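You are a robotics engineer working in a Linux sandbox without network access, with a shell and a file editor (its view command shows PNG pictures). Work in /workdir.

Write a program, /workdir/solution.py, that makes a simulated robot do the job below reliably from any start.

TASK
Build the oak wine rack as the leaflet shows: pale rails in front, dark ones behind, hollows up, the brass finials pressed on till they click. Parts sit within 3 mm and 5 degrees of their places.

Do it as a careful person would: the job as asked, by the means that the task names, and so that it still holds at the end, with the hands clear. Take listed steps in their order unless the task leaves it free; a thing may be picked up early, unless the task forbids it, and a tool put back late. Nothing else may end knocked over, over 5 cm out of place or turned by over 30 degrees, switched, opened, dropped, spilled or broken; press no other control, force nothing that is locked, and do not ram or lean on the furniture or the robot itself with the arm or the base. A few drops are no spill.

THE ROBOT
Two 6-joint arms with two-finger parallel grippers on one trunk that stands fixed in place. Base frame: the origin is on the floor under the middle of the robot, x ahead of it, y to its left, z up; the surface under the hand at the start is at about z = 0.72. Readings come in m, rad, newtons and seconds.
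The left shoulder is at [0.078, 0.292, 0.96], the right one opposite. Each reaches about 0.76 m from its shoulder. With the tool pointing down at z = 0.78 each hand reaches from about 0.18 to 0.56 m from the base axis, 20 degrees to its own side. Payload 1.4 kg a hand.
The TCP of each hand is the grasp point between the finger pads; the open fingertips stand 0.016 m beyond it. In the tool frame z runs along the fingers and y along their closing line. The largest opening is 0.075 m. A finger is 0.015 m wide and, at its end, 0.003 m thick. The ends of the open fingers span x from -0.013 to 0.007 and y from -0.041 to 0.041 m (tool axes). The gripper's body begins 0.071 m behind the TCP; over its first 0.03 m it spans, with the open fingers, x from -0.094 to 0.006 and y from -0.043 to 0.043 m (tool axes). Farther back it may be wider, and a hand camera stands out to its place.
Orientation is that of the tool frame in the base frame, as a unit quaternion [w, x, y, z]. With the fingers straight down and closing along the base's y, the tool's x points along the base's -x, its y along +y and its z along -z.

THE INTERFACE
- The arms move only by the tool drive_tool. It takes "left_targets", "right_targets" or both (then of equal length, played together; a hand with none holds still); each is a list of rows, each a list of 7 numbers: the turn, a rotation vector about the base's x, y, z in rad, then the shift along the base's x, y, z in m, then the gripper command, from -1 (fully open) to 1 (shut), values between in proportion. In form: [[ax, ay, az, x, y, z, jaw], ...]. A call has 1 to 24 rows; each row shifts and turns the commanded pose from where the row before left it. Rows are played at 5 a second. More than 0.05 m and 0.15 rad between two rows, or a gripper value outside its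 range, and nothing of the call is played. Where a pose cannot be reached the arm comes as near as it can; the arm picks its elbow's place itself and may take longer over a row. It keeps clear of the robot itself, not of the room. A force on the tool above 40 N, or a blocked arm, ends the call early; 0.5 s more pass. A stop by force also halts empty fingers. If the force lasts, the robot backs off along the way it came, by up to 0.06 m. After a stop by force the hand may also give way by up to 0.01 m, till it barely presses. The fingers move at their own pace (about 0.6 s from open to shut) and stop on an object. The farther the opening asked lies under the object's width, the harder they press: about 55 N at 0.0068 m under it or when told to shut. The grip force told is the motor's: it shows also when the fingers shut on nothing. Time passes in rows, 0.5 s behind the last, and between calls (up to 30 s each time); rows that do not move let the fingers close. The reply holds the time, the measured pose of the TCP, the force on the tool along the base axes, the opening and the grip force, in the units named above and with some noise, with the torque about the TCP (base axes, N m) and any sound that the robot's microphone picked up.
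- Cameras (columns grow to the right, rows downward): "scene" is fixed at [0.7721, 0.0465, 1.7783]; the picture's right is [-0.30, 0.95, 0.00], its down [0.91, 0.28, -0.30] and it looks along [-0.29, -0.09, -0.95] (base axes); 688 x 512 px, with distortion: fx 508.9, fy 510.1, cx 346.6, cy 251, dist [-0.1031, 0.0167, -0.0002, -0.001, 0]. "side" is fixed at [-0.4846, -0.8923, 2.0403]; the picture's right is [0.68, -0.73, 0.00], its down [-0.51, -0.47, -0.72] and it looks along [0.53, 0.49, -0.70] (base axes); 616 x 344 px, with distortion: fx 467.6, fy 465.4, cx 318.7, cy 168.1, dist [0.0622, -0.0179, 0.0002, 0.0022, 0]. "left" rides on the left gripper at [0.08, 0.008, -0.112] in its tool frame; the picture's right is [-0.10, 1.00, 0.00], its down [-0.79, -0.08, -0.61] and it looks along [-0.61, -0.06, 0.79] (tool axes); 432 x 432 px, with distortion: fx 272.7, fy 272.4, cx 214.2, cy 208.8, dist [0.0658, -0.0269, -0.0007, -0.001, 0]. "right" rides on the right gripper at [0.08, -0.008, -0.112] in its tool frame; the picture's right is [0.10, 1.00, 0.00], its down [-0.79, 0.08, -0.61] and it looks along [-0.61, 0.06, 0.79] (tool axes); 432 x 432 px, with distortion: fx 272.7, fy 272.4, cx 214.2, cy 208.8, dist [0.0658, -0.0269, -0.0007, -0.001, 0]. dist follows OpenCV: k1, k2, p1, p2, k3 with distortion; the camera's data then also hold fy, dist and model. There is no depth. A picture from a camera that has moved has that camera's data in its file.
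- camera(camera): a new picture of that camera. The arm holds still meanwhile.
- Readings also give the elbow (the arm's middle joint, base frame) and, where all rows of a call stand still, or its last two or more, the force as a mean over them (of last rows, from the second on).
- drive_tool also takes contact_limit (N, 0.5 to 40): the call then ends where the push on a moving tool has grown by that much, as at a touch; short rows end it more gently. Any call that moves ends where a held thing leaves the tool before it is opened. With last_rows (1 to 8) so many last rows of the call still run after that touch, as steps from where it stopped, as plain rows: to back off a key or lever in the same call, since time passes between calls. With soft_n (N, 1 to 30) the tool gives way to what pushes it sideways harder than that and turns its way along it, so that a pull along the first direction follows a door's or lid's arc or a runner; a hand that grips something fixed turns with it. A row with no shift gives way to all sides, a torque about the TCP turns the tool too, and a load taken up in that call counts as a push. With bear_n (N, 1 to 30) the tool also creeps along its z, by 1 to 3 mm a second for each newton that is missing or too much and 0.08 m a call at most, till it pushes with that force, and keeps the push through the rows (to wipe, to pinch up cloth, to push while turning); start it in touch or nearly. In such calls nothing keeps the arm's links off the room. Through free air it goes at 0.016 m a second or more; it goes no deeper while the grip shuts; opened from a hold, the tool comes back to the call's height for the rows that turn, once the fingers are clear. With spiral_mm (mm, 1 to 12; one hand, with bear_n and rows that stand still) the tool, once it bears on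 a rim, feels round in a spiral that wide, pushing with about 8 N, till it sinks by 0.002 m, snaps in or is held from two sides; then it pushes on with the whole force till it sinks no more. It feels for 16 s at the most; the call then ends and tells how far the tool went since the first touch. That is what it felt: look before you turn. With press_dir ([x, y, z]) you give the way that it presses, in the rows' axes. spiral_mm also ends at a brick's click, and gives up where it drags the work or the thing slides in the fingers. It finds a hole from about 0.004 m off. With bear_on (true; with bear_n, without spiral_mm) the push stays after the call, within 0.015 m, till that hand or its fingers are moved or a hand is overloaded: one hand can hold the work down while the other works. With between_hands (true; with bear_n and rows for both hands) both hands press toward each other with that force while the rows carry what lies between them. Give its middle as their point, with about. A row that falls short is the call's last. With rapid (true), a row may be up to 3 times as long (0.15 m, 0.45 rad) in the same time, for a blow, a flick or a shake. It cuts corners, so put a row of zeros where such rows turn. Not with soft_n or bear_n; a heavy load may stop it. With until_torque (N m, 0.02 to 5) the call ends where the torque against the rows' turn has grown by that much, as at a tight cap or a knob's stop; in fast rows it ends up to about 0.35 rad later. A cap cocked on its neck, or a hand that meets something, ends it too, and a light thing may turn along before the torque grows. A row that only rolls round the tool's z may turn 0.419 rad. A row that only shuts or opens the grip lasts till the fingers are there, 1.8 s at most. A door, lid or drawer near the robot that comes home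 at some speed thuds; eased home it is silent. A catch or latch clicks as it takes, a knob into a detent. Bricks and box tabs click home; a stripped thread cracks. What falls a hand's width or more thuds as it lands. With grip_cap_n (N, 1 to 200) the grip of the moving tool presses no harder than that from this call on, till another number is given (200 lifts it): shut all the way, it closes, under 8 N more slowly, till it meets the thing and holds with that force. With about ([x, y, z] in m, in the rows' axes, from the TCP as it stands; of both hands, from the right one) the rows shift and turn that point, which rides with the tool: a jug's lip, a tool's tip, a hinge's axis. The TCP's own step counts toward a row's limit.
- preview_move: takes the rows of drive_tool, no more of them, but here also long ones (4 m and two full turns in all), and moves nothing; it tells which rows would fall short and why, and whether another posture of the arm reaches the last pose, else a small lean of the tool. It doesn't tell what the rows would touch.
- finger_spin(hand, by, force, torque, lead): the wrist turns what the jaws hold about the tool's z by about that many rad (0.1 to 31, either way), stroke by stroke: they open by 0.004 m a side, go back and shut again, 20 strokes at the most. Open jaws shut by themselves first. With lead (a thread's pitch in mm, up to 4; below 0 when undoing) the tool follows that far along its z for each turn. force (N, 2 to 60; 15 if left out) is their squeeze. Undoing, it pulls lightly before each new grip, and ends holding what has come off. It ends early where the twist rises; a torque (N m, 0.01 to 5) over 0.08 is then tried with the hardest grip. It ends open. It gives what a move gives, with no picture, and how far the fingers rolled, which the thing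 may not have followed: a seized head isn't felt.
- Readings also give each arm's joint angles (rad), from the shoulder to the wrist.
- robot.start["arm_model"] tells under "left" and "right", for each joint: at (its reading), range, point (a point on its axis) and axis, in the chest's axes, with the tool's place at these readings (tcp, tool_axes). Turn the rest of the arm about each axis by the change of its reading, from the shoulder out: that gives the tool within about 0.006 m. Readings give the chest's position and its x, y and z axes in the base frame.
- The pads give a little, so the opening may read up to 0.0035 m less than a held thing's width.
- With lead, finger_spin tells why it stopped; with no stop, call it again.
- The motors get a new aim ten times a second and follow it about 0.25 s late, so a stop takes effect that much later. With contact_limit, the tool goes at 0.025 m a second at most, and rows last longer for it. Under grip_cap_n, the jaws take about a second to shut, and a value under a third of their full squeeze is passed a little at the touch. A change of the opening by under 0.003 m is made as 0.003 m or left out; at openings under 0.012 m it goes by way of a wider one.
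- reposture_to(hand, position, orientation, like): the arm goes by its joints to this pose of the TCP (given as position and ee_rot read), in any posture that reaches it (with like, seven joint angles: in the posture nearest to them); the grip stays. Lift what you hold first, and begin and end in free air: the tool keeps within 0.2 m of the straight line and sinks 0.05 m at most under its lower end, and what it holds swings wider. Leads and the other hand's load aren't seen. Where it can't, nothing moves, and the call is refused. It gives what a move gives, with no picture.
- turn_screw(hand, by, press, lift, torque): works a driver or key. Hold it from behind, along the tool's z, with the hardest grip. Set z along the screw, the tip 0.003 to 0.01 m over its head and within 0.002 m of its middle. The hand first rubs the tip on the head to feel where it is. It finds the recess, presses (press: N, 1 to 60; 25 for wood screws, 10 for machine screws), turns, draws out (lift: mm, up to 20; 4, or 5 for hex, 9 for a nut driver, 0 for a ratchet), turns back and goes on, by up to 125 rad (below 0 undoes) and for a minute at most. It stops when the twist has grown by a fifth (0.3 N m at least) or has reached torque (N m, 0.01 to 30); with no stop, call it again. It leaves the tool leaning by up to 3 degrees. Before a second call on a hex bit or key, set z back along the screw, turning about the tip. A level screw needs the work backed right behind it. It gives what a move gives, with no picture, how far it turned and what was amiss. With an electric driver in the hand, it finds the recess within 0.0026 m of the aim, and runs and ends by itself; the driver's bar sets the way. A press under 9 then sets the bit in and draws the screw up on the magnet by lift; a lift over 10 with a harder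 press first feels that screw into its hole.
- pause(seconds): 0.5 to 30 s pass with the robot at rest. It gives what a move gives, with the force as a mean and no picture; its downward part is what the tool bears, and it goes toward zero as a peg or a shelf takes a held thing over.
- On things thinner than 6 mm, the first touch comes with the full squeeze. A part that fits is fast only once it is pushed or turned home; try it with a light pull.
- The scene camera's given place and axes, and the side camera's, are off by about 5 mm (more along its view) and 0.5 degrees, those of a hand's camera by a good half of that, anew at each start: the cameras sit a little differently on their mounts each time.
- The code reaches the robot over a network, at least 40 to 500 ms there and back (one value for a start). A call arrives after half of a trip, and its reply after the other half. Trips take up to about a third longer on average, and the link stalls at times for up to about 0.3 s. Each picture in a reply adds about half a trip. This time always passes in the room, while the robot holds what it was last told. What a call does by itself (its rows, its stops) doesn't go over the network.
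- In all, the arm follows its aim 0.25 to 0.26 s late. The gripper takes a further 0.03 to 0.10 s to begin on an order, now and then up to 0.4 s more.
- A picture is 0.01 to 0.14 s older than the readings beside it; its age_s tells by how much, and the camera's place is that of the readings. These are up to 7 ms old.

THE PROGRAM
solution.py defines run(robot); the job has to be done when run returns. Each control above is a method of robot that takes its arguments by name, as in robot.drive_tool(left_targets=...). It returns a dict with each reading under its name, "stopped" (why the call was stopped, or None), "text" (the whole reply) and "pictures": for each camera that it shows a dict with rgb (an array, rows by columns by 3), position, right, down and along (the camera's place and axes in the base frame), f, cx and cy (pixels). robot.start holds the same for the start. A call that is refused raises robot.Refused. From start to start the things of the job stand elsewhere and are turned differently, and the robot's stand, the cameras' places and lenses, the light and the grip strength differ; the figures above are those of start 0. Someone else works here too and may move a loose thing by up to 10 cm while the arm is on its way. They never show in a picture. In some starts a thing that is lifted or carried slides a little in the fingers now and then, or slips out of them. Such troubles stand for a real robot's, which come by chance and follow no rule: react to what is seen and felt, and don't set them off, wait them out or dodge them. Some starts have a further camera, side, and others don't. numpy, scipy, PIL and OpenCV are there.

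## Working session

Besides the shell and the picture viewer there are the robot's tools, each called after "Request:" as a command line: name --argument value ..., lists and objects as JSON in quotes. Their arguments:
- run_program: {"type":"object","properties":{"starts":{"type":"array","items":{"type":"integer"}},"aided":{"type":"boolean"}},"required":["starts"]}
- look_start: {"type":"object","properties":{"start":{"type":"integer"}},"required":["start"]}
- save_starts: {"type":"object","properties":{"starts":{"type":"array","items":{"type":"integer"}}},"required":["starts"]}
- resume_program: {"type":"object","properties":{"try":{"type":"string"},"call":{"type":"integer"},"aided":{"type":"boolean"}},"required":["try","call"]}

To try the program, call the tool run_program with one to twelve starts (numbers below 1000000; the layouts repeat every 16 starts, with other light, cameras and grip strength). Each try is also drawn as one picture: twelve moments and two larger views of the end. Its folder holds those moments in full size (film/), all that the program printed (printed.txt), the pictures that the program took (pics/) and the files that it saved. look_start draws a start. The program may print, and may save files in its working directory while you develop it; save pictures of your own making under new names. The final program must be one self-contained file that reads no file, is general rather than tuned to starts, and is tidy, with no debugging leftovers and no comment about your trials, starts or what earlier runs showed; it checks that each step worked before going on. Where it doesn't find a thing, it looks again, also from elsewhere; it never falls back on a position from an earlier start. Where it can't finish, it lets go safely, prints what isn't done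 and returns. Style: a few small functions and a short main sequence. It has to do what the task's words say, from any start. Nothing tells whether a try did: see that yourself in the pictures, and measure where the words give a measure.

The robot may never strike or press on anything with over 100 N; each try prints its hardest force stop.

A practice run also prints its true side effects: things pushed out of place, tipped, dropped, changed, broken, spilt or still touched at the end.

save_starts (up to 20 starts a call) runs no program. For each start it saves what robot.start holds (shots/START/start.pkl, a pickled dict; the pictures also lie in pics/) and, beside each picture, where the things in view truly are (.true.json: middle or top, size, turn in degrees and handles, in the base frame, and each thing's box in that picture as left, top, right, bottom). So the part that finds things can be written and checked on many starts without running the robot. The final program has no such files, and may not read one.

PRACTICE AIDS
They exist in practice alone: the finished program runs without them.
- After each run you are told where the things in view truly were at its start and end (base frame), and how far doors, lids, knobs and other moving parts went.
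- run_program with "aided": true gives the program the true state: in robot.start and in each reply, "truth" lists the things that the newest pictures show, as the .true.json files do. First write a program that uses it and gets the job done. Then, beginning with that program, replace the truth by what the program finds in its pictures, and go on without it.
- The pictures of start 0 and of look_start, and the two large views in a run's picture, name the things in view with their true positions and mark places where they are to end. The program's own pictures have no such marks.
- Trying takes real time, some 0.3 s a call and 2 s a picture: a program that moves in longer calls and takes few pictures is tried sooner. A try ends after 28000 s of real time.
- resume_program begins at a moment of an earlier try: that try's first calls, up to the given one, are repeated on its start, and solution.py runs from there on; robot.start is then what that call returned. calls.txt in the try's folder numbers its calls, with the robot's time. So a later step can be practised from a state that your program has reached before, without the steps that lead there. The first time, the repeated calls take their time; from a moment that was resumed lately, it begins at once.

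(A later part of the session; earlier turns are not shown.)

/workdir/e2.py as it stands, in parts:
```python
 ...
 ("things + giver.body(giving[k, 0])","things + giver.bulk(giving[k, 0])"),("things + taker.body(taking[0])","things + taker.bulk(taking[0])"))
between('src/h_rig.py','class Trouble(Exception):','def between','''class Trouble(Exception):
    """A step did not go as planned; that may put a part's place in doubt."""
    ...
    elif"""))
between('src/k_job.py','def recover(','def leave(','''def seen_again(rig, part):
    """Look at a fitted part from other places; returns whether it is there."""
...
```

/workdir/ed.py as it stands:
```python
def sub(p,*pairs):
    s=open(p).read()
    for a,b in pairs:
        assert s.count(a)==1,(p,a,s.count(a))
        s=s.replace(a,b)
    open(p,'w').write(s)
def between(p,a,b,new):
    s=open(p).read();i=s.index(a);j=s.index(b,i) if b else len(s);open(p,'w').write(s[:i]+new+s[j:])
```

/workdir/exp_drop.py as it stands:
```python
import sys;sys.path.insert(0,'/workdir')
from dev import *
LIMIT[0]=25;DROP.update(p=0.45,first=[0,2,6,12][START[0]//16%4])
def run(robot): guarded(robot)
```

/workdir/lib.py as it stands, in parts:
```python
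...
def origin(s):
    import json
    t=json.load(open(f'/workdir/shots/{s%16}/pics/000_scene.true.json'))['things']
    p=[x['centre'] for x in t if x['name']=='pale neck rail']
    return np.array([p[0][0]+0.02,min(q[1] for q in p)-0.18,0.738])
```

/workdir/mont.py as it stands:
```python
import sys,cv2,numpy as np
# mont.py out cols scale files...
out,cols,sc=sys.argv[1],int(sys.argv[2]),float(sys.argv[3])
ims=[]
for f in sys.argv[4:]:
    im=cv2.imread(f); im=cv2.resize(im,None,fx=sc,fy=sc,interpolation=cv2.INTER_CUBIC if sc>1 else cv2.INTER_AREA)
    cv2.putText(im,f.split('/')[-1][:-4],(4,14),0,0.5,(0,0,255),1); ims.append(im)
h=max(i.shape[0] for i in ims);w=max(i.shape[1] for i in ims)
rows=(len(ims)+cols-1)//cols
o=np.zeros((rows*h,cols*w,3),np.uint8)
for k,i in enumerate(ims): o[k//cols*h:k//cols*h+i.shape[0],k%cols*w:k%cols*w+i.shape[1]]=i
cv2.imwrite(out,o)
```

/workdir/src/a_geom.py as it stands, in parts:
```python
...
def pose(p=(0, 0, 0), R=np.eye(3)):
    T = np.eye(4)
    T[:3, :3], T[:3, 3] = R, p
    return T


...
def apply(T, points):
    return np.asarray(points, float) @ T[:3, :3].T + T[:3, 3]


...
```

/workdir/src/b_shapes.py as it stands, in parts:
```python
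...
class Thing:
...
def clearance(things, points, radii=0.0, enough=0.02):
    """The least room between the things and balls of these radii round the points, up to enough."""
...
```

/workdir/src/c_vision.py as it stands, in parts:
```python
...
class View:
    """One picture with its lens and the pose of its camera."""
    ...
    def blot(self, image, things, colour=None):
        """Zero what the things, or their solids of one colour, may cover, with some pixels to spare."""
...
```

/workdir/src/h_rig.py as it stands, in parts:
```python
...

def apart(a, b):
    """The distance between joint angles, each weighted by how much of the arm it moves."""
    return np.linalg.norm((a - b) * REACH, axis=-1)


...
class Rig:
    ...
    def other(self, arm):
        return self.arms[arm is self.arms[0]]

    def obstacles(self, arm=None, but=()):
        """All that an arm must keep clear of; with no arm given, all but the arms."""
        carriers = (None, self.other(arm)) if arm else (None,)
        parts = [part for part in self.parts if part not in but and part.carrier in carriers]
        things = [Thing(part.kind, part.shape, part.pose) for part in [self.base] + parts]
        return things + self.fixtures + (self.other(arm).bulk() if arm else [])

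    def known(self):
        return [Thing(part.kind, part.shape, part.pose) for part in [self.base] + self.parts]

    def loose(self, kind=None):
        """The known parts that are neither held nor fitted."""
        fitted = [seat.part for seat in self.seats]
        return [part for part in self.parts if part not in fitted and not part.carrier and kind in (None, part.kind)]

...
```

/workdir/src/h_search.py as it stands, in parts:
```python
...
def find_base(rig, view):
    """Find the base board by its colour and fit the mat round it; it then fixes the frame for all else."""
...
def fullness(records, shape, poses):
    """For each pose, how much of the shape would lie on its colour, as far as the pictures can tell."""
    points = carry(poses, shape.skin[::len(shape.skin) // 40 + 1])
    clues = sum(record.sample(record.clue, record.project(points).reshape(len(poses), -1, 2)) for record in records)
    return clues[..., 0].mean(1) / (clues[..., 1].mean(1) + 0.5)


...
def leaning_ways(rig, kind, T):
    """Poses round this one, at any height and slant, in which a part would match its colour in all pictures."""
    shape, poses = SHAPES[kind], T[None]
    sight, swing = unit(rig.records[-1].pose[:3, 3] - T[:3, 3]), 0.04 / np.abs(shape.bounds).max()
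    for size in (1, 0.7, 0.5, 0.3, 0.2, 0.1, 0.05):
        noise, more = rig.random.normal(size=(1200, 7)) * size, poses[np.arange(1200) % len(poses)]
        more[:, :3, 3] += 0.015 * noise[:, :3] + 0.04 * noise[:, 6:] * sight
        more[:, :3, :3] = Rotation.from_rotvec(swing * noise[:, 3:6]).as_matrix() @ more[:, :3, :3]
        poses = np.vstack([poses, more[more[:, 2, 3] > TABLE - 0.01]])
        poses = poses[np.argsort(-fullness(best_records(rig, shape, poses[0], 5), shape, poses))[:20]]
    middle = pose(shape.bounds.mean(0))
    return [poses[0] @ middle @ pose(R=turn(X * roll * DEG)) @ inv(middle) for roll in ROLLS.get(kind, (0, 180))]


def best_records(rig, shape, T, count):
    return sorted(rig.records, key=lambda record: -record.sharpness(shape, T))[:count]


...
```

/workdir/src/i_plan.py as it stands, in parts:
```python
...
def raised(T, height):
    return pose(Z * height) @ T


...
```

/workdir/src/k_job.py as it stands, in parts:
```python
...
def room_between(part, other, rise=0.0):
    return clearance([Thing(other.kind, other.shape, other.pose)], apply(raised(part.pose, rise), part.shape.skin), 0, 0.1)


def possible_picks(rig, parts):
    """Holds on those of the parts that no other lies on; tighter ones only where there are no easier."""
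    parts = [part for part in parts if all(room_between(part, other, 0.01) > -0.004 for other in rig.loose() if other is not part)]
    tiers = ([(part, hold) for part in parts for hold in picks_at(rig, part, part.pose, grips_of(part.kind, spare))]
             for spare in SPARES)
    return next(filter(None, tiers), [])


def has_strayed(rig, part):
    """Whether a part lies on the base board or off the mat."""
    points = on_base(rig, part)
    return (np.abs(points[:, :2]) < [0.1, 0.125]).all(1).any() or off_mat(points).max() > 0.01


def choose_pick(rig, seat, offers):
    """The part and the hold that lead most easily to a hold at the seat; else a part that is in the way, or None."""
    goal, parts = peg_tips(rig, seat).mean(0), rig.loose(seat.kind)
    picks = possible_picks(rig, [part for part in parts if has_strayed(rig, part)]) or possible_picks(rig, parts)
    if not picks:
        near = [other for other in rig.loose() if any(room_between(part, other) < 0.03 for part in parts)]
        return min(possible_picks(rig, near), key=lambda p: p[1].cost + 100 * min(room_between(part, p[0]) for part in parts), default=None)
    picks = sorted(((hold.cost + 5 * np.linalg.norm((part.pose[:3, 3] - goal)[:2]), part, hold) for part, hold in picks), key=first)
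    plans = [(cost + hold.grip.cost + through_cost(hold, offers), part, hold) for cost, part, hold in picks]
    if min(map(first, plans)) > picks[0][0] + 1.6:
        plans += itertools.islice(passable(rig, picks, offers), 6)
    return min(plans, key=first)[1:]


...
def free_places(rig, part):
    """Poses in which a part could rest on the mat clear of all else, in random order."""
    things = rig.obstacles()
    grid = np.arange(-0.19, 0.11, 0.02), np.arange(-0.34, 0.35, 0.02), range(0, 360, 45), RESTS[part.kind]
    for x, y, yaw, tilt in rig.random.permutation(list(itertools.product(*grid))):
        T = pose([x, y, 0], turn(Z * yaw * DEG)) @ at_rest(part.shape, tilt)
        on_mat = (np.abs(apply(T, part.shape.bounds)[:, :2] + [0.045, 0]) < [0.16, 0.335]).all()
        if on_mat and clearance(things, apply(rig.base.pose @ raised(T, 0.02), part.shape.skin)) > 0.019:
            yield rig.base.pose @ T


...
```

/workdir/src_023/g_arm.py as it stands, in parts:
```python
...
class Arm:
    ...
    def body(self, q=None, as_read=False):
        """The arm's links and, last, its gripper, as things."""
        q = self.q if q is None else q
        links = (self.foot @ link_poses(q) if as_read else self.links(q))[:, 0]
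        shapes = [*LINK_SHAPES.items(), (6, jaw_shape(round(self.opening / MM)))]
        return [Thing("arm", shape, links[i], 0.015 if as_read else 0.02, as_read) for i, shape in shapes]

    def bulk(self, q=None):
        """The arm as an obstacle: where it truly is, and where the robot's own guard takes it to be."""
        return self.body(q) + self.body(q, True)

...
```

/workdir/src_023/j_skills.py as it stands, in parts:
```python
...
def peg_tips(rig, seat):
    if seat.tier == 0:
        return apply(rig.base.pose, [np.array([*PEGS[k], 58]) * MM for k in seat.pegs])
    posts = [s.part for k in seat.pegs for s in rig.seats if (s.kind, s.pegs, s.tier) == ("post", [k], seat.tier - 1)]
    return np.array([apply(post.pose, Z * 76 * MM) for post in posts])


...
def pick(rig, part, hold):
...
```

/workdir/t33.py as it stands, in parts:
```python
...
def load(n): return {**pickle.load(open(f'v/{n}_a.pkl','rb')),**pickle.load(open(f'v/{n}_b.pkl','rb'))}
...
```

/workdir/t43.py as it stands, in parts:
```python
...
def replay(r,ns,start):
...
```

View /workdir/v/a.jpg

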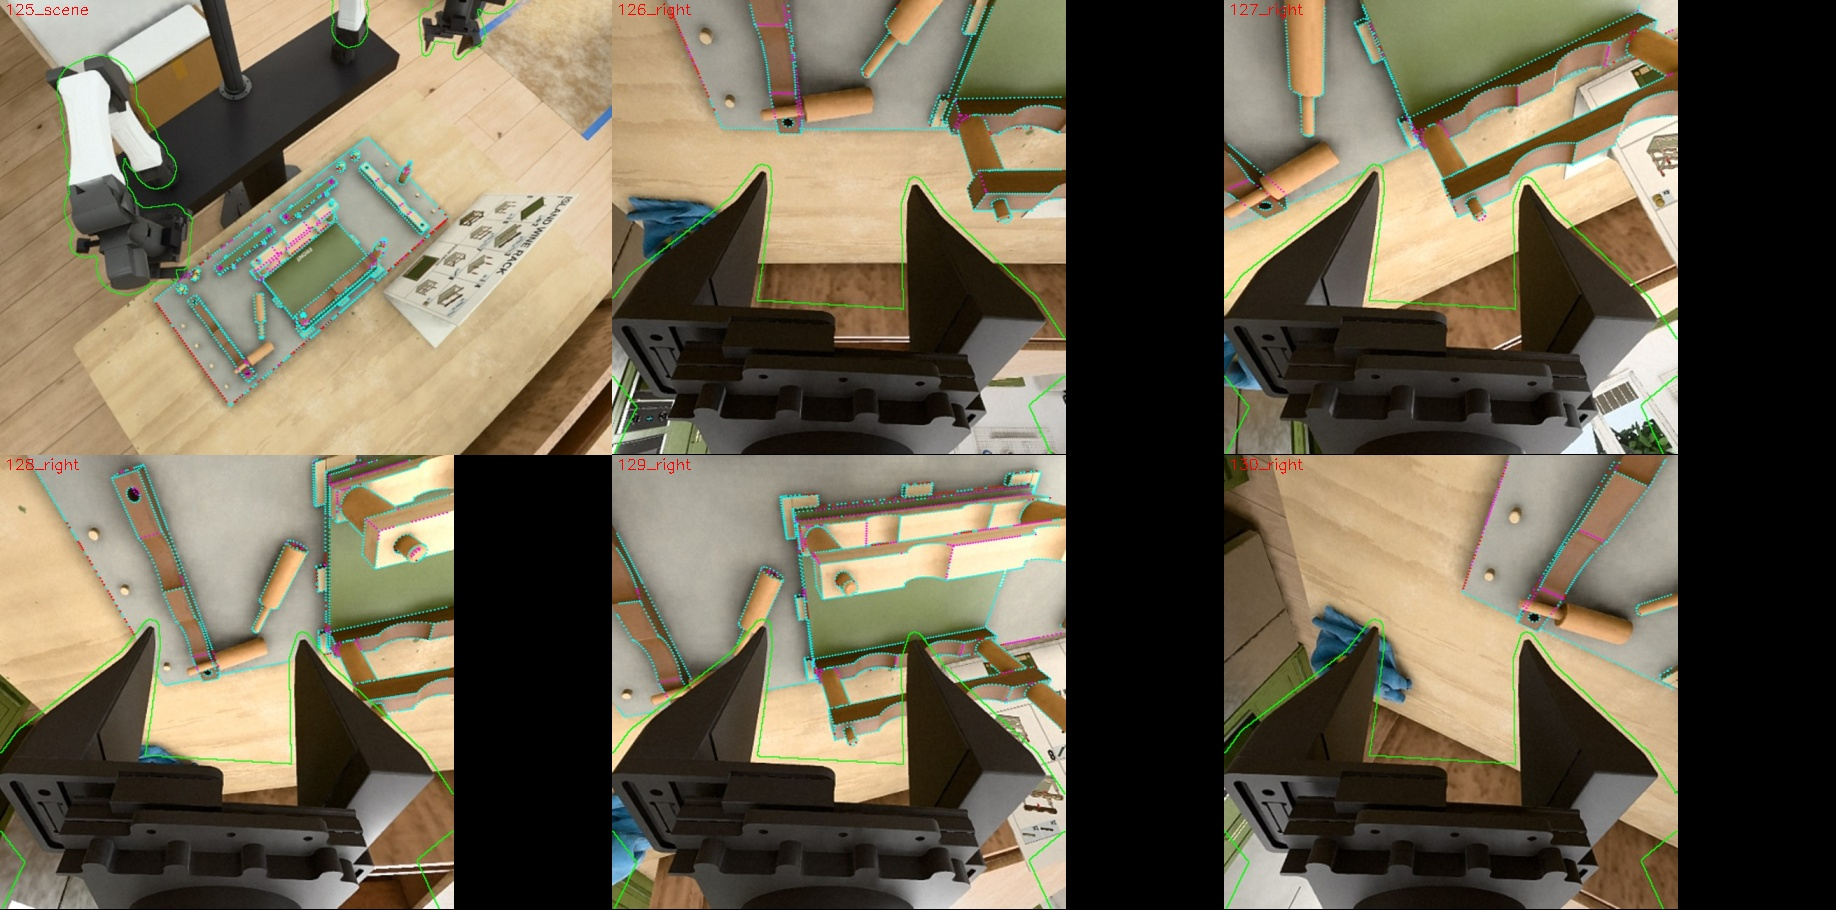

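```bash
cd /workdir && python3 - <<'E'
from ed import *
sub('src/h_search.py',('''    shape, poses = SHAPES[kind], T[None]
    sight,''','''    shape, poses = SHAPES[kind], T[None]
    longest = np.ptp(shape.bounds, axis=0).argmax()
    sight,'''),('''        poses = poses[np.argsort(-fullness(best_records(rig, shape, poses[0], 5), shape, poses))[:20]]
''','''        broadside = np.linalg.norm(np.cross(poses[:, :3, longest], sight), axis=1)
        poses = poses[np.argsort(-fullness(best_records(rig, shape, poses[0], 5), shape, poses) * broadside)[:20]]
'''))
E
cat > t47.py <<'E'
import t43
from t43 import *
_u=t43.unsnap
for seed in range(int(sys.argv[1])):
    def u(p):
        d=_u(p);d['rig'].random=np.random.default_rng(seed);return d
    t43.unsnap=u
    for a in sys.argv[2:]:
        if ':' in a: r,ns=a.split(':');lo,hi=map(int,ns.split('-'));replay(r,list(range(lo,hi+1)),int(r.split('start')[1]))
E
(timeout 550 python3 t47.py 4 023_start5:125-143 > v/a.txt 2>&1) & (timeout 550 python3 t47.py 3 023_start18:115-133 023_start39:152-156 > v/b.txt 2>&1); wait; cat v/a.txt v/b.txt | cut -c1-250
```

```text
023_start5 | 125 | -> | 133 | 16s | lost | [] | unchecked | [] | post err [0.1 0.6 0.1] tilt 90 true 90 | post err [ 1.2  0.1 -0.1] tilt 75 true 76 | finial [-192 -248   11] tilt90 yaw-148
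023_start5 | 125 | -> | 133 | 18s | lost | [] | unchecked | [] | post err [0.1 0.6 0.1] tilt 90 true 90 | post err [ 1.1  0.1 -0.1] tilt 75 true 76 | finial [-192 -248   11] tilt90 yaw-148
023_start5 | 125 | -> | 133 | 29s | lost | [] | unchecked | [] | post err [0.1 0.6 0.1] tilt 90 true 90 | post err [ 1.1  0.1 -0.1] tilt 75 true 76 | finial [-192 -248   11] tilt90 yaw-148
023_start5 | 125 | -> | 133 | 20s | lost | [] | unchecked | [] | post err [0.1 0.6 0.1] tilt 90 true 90 | post err [ 1.1  0.1 -0.2] tilt 75 true 76 | finial [-192 -248   11] tilt90 yaw-148
023_start18 | 115 | -> | 133 | 52s | lost | ['post'] | unchecked | [] | dark rail err [-0.1 -0.6 -0.4] tilt 22 true 22 | finial [-185 -254   11] tilt90 yaw15 | finial [-197  303   11] tilt90 yaw136
023_start39 | 152 | -> | 156 | 14s | lost | [] | unchecked | [] | tie err [ 0.6 -0.7 -4.7] tilt 0 true 28
023_start18 | 115 | -> | 133 | 41s | lost | ['post'] | unchecked | [] | dark rail err [-0.1 -0.6 -0.4] tilt 22 true 22 | finial [-185 -254   11] tilt90 yaw15 | finial [-197  303   11] tilt90 yaw136
023_start39 | 152 | -> | 156 | 9s | lost | [] | unchecked | [] | tie err [ 0.6 -0.7 -4.7] tilt 0 true 28
023_start18 | 115 | -> | 133 | 36s | lost | ['post'] | unchecked | [] | dark rail err [-0.1 -0.6 -0.4] tilt 22 true 22 | finial [-185 -254   11] tilt90 yaw15 | finial [-197  303   11] tilt90 yaw136
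023_start39 | 152 | -> | 156 | 9s | lost | [] | unchecked | [] | tie err [ 0.6 -0.7 -4.7] tilt 0 true 28
```

```bash
cd /workdir && ls shots && grep -n "broadside" src/h_search.py && cat > t48.py <<'E'
"""find_base on first scene looks of recorded runs and on saved starts"""
import os;os.environ['OMP_NUM_THREADS']='1'
import lib
from lib import *
class Fake: pass
for s in map(int,sys.argv[1:]):
    r=Fake();r.start=pickle.load(open(f'shots/{s}/start.pkl','rb'));rig=Rig(r)
    v=View(r.start['pictures']['scene'],rig.overhead);v.pose=v.camera.pose
    v.blot(v.free,[t for a in rig.arms for t in a.body()])
    t0=time.time();ok=find_base(rig,v)
    print(s,ok,((rig.base.pose[:3,3]-origin(s))*1e3).round(),'yaw %.1f'%(np.arctan2(rig.base.pose[1,0],rig.base.pose[0,0])/DEG),'%.1fs'%(time.time()-t0),flush=True)
E
timeout 500 python3 t48.py $(ls shots | sort -n)
```

```text
0
1
10
11
12
13
14
15
2
3
4
5
6
7
8
9
160:        broadside = np.linalg.norm(np.cross(poses[:, :3, longest], sight), axis=1)
161:        poses = poses[np.argsort(-fullness(best_records(rig, shape, poses[0], 5), shape, poses) * broadside)[:20]]
0 True [-6. -1.  0.] yaw 0.4 0.5s
1 True [15. -2.  0.] yaw -0.1 0.4s
2 True [-4.  3.  0.] yaw 0.0 0.4s
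3 True [-1.  2.  0.] yaw -0.9 0.4s
4 True [-13.  -6.   0.] yaw 0.1 0.4s
5 True [13.  0.  0.] yaw -0.4 0.5s
6 True [4. 1. 0.] yaw -0.1 0.4s
7 True [ -1. -11.   0.] yaw 0.3 0.5s
8 True [ 3. 10.  0.] yaw -0.3 0.4s
9 True [2. 5. 0.] yaw -0.5 0.5s
10 False [  17. -133.    0.] yaw 0.0 2.5s
11 True [ 4. -6.  0.] yaw -0.1 0.5s
12 True [5. 0. 0.] yaw -0.4 0.4s
13 True [ 4. -2.  0.] yaw -0.6 0.5s
14 True [3. 9. 0.] yaw 0.0 0.4s
15 True [-13.   4.   0.] yaw 0.1 0.4s
```

Request:
save_starts --starts '[200,201,202,203,204,205,206,207,208,209,210,211,212,213,214,215,216,217,218,219]'

```text
shots/200: start.pkl, pics/000_scene.true.json, pics/000_right.true.json, pics/000_left.true.json, pics/000_side.true.json
shots/201: start.pkl, pics/000_scene.true.json, pics/000_right.true.json, pics/000_left.true.json, pics/000_side.true.json
shots/202: start.pkl, pics/000_scene.true.json, pics/000_right.true.json, pics/000_left.true.json, pics/000_side.true.json
shots/203: start.pkl, pics/000_scene.true.json, pics/000_right.true.json, pics/000_left.true.json, pics/000_side.true.json
shots/204: start.pkl, pics/000_scene.true.json, pics/000_right.true.json, pics/000_left.true.json, pics/000_side.true.json
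shots/205: start.pkl, pics/000_scene.true.json, pics/000_right.true.json, pics/000_left.true.json, pics/000_side.true.json
shots/206: start.pkl, pics/000_scene.true.json, pics/000_right.true.json, pics/000_left.true.json, pics/000_side.true.json
shots/207: start.pkl, pics/000_scene.true.json, pics/000_right.true.json, pics/000_left.true.json, pics/000_side.true.json
shots/208: start.pkl, pics/000_scene.true.json, pics/000_right.true.json, pics/000_left.true.json, pics/000_side.true.json
shots/209: start.pkl, pics/000_scene.true.json, pics/000_right.true.json, pics/000_left.true.json, pics/000_side.true.json
shots/210: start.pkl, pics/000_scene.true.json, pics/000_right.true.json, pics/000_left.true.json, pics/000_side.true.json
shots/211: start.pkl, pics/000_scene.true.json, pics/000_right.true.json, pics/000_left.true.json, pics/000_side.true.json
shots/212: start.pkl, pics/000_scene.true.json, pics/000_right.true.json, pics/000_left.true.json, pics/000_side.true.json
shots/213: start.pkl, pics/000_scene.true.json, pics/000_right.true.json, pics/000_left.true.json, pics/000_side.true.json
shots/214: start.pkl, pics/000_scene.true.json, pics/000_right.true.json, pics/000_left.true.json, pics/000_side.true.json
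shots/215: start.pkl, pics/000_scene.true.json, pics/000_right.true.json, pics/000_left.true.json, pics/000_side.true.json
shots/216: start.pkl, pics/000_scene.true.json, pics/000_right.true.json, pics/000_left.true.json, pics/000_side.true.json
shots/217: start.pkl, pics/000_scene.true.json, pics/000_right.true.json, pics/000_left.true.json, pics/000_side.true.json
shots/218: start.pkl, pics/000_scene.true.json, pics/000_right.true.json, pics/000_left.true.json, pics/000_side.true.json
shots/219: start.pkl, pics/000_scene.true.json, pics/000_right.true.json, pics/000_left.true.json, pics/000_side.true.json
```

```bash
cd /workdir && timeout 500 python3 t48.py $(seq 200 219); python3 mont.py v/a.jpg 5 0.5 shots/10/pics/000_scene.png $(for i in $(seq 200 218); do echo shots/$i/pics/000_scene.png; done)
```

```text
200 True [0. 5. 0.] yaw 0.2 0.6s
201 True [-5.  4.  0.] yaw 0.3 0.5s
202 True [ -8. -15.   0.] yaw -0.3 0.5s
203 True [2. 0. 0.] yaw -0.0 0.5s
204 True [2. 1. 0.] yaw -0.2 0.5s
205 True [-11.   2.   0.] yaw 0.0 0.6s
206 True [ 1. -4.  0.] yaw 0.3 0.5s
207 True [10. -6.  0.] yaw -0.0 0.5s
208 True [9. 0. 0.] yaw 0.2 0.5s
209 True [6. 9. 0.] yaw -0.2 0.6s
210 True [18. -1.  0.] yaw 0.4 0.6s
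211 True [-10.  -8.   0.] yaw 0.1 0.5s
212 True [6. 2. 0.] yaw 0.2 0.5s
213 False [-52.  70.   0.] yaw 56.0 1.1s
214 True [-5. -0.  0.] yaw -0.2 0.5s
215 True [ 4. -4.  0.] yaw -0.1 0.5s
216 True [ 5. -4.  0.] yaw 0.1 0.5s
217 True [7. 4. 0.] yaw 0.1 0.5s
218 True [-1. -2.  0.] yaw 0.3 0.5s
219 True [ 2. -1.  0.] yaw -0.0 0.5s
```

View /workdir/v/a.jpg

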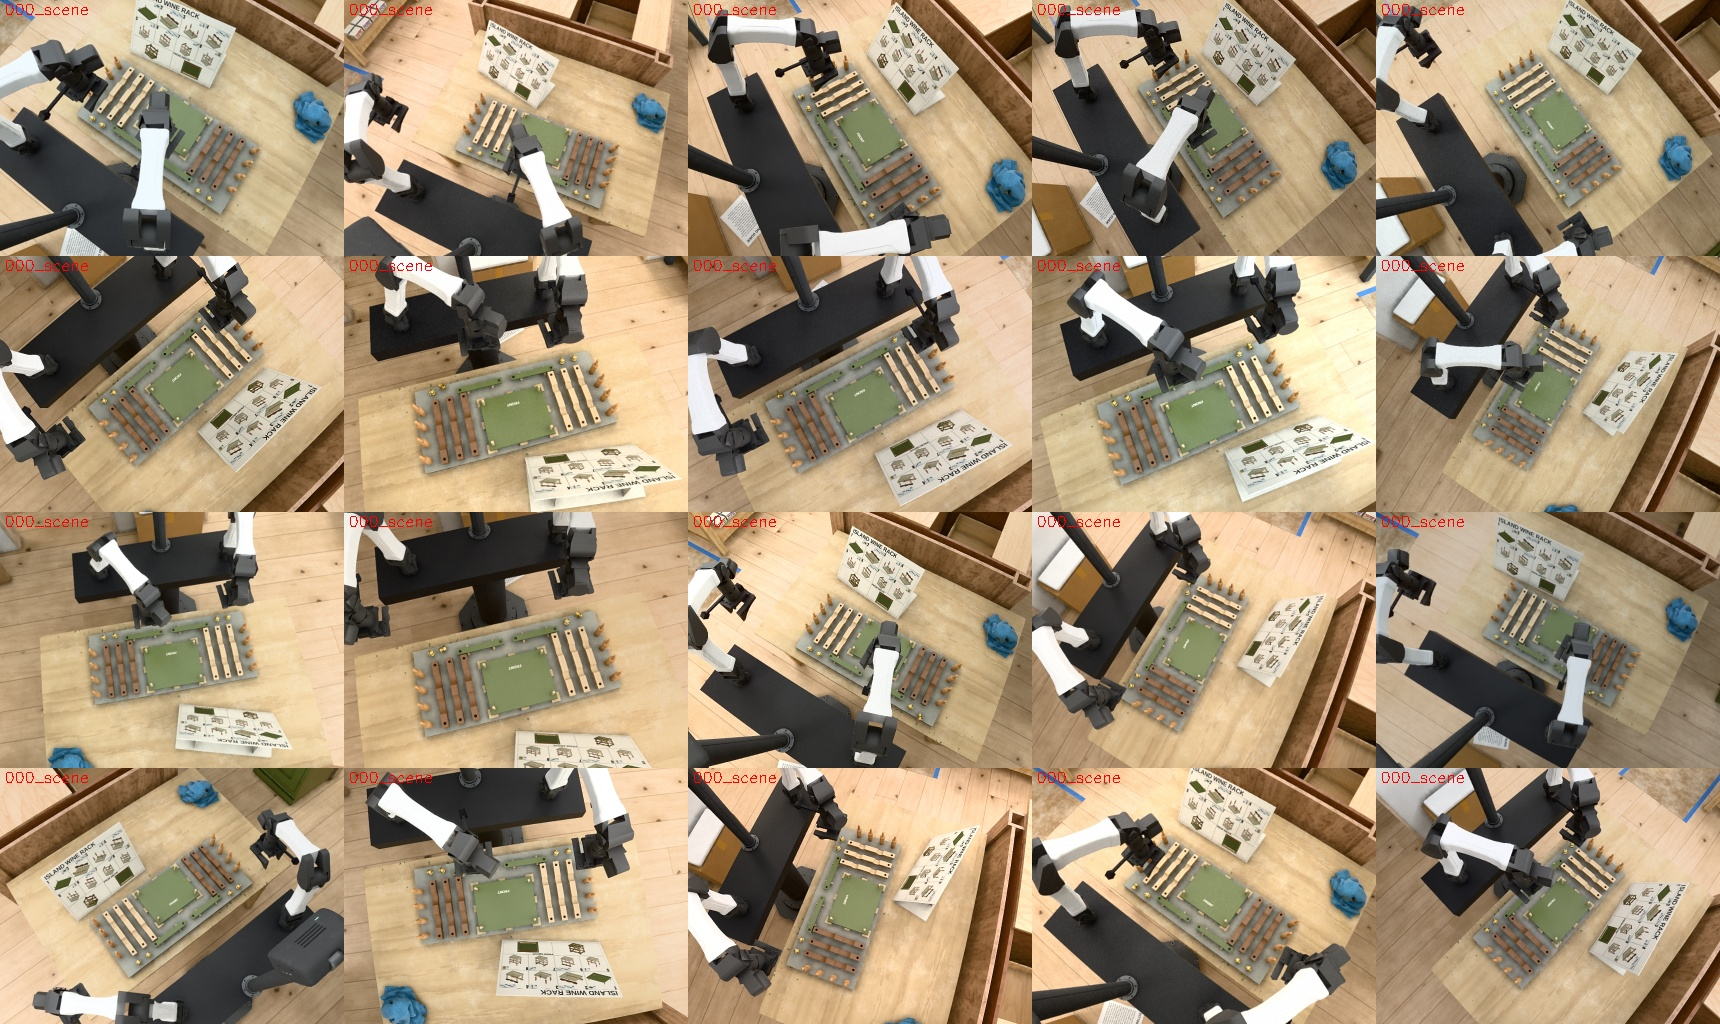

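```bash
cd /workdir && python3 mont.py v/a.jpg 2 1.2 shots/201/pics/000_scene.png shots/200/pics/000_scene.png; for i in 200 201 202; do python3 -c "
import json;d=json.load(open('shots/$i/pics/000_scene.json'));print(d['position'])
import os
p='shots/$i/pics/000_side.json'
print(json.load(open(p))['position'] if os.path.exists(p) else None)"; done
```

```text
[0.1397, -0.1206, 1.8284]
[1.018, -0.2351, 1.7227]
[0.235, -0.3372, 1.7519]
[1.1466, -0.0614, 1.4726]
[0.2514, -0.3281, 1.7468]
[1.0013, -0.2414, 1.5729]
```

View /workdir/v/a.jpg

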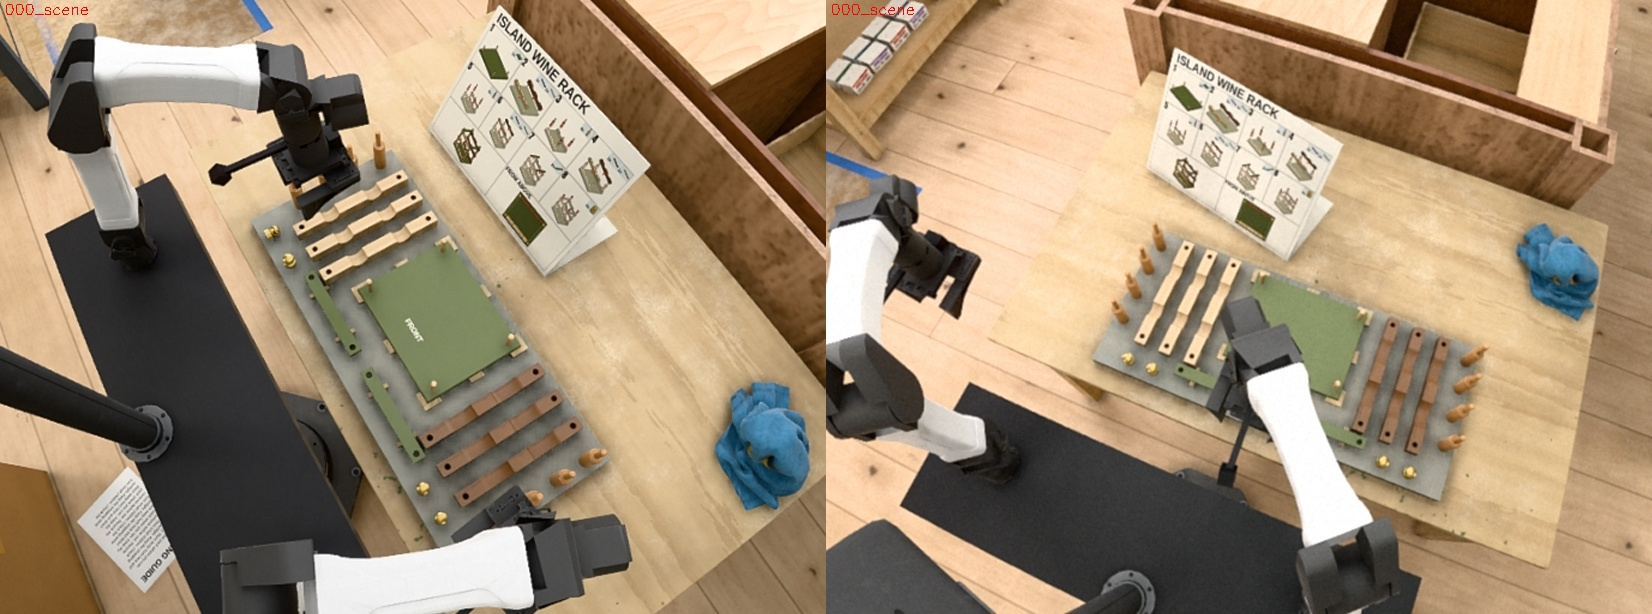

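```bash
cd /workdir && python3 - <<'E'
from ed import *
sub('src/k_job.py',
('''    return clearance([Thing(other.kind, other.shape, other.pose)], apply(raised(part.pose, rise), part.shape.skin), 0, 0.1)
''','''    return clearance([still(other)], apply(raised(part.pose, rise), part.shape.skin), enough=0.1)
'''),
('''    parts = [part for part in parts if all(room_between(part, other, 0.01) > -0.004 for other in rig.loose() if other is not part)]
''','''    parts = [part for part in parts
             if all(other is part or room_between(part, other, 0.01) > -0.004 for other in rig.loose())]
'''),
('''    goal, parts = peg_tips(rig, seat).mean(0), rig.loose(seat.kind)
    picks = possible_picks(rig, [part for part in parts if has_strayed(rig, part)]) or possible_picks(rig, parts)
    if not picks:
        near = [other for other in rig.loose() if any(room_between(part, other) < 0.03 for part in parts)]
        return min(possible_picks(rig, near), key=lambda p: p[1].cost + 100 * min(room_between(part, p[0]) for part in parts), default=None)
    picks = sorted(((hold.cost + 5 * np.linalg.norm((part.pose[:3, 3] - goal)[:2]), part, hold) for part, hold in picks), key=first)
''','''    goal, parts = peg_tips(rig, seat).mean(0), rig.loose(seat.kind)
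    picks = possible_picks(rig, [part for part in parts if has_strayed(rig, part)]) or possible_picks(rig, parts)
    if not picks:
        rooms = {other: min((room_between(part, other) for part in parts), default=1) for other in rig.loose()}
        picks = possible_picks(rig, [other for other in rooms if rooms[other] < 0.03])
        return min(picks, key=lambda pick: 100 * rooms[pick[0]] + pick[1].cost, default=None)
    picks = [(hold.cost + 5 * np.linalg.norm((part.pose[:3, 3] - goal)[:2]), part, hold) for part, hold in picks]
    picks.sort(key=first)
'''),
('''    grid = np.arange(-0.19, 0.11, 0.02), np.arange(-0.34, 0.35, 0.02), range(0, 360, 45), RESTS[part.kind]
''','''    tilts = [0] if part.kind == "tie" else [tilt for tilt in RESTS[part.kind] if (part.kind, tilt) != ("finial", 180)]
    grid = np.arange(-0.19, 0.11, 0.02), np.arange(-0.34, 0.35, 0.02), range(0, 360, 45), tilts
'''))
sub('src/h_rig.py',
('''def apart(a, b):''','''def still(part):
    """A part as a thing that stays where it is now believed to be."""
    return Thing(part.kind, part.shape, part.pose)


def apart(a, b):'''),
('''        things = [Thing(part.kind, part.shape, part.pose) for part in [self.base] + parts]
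        return things + self.fixtures + (self.other(arm).bulk() if arm else [])
''','''        return [still(part) for part in [self.base] + parts] + self.fixtures + (self.other(arm).bulk() if arm else [])
'''),
('''        return [Thing(part.kind, part.shape, part.pose) for part in [self.base] + self.parts]
''','''        return [still(part) for part in [self.base] + self.parts]
'''))
E
awk 'length>120{print FILENAME": "FNR": "length}' src/*.py; python3 -c "import lib"; cp exp_drop.py solution.py; df -h . | tail -1
```

```text
/dev/vda        252G   23G   60G  28% /
```

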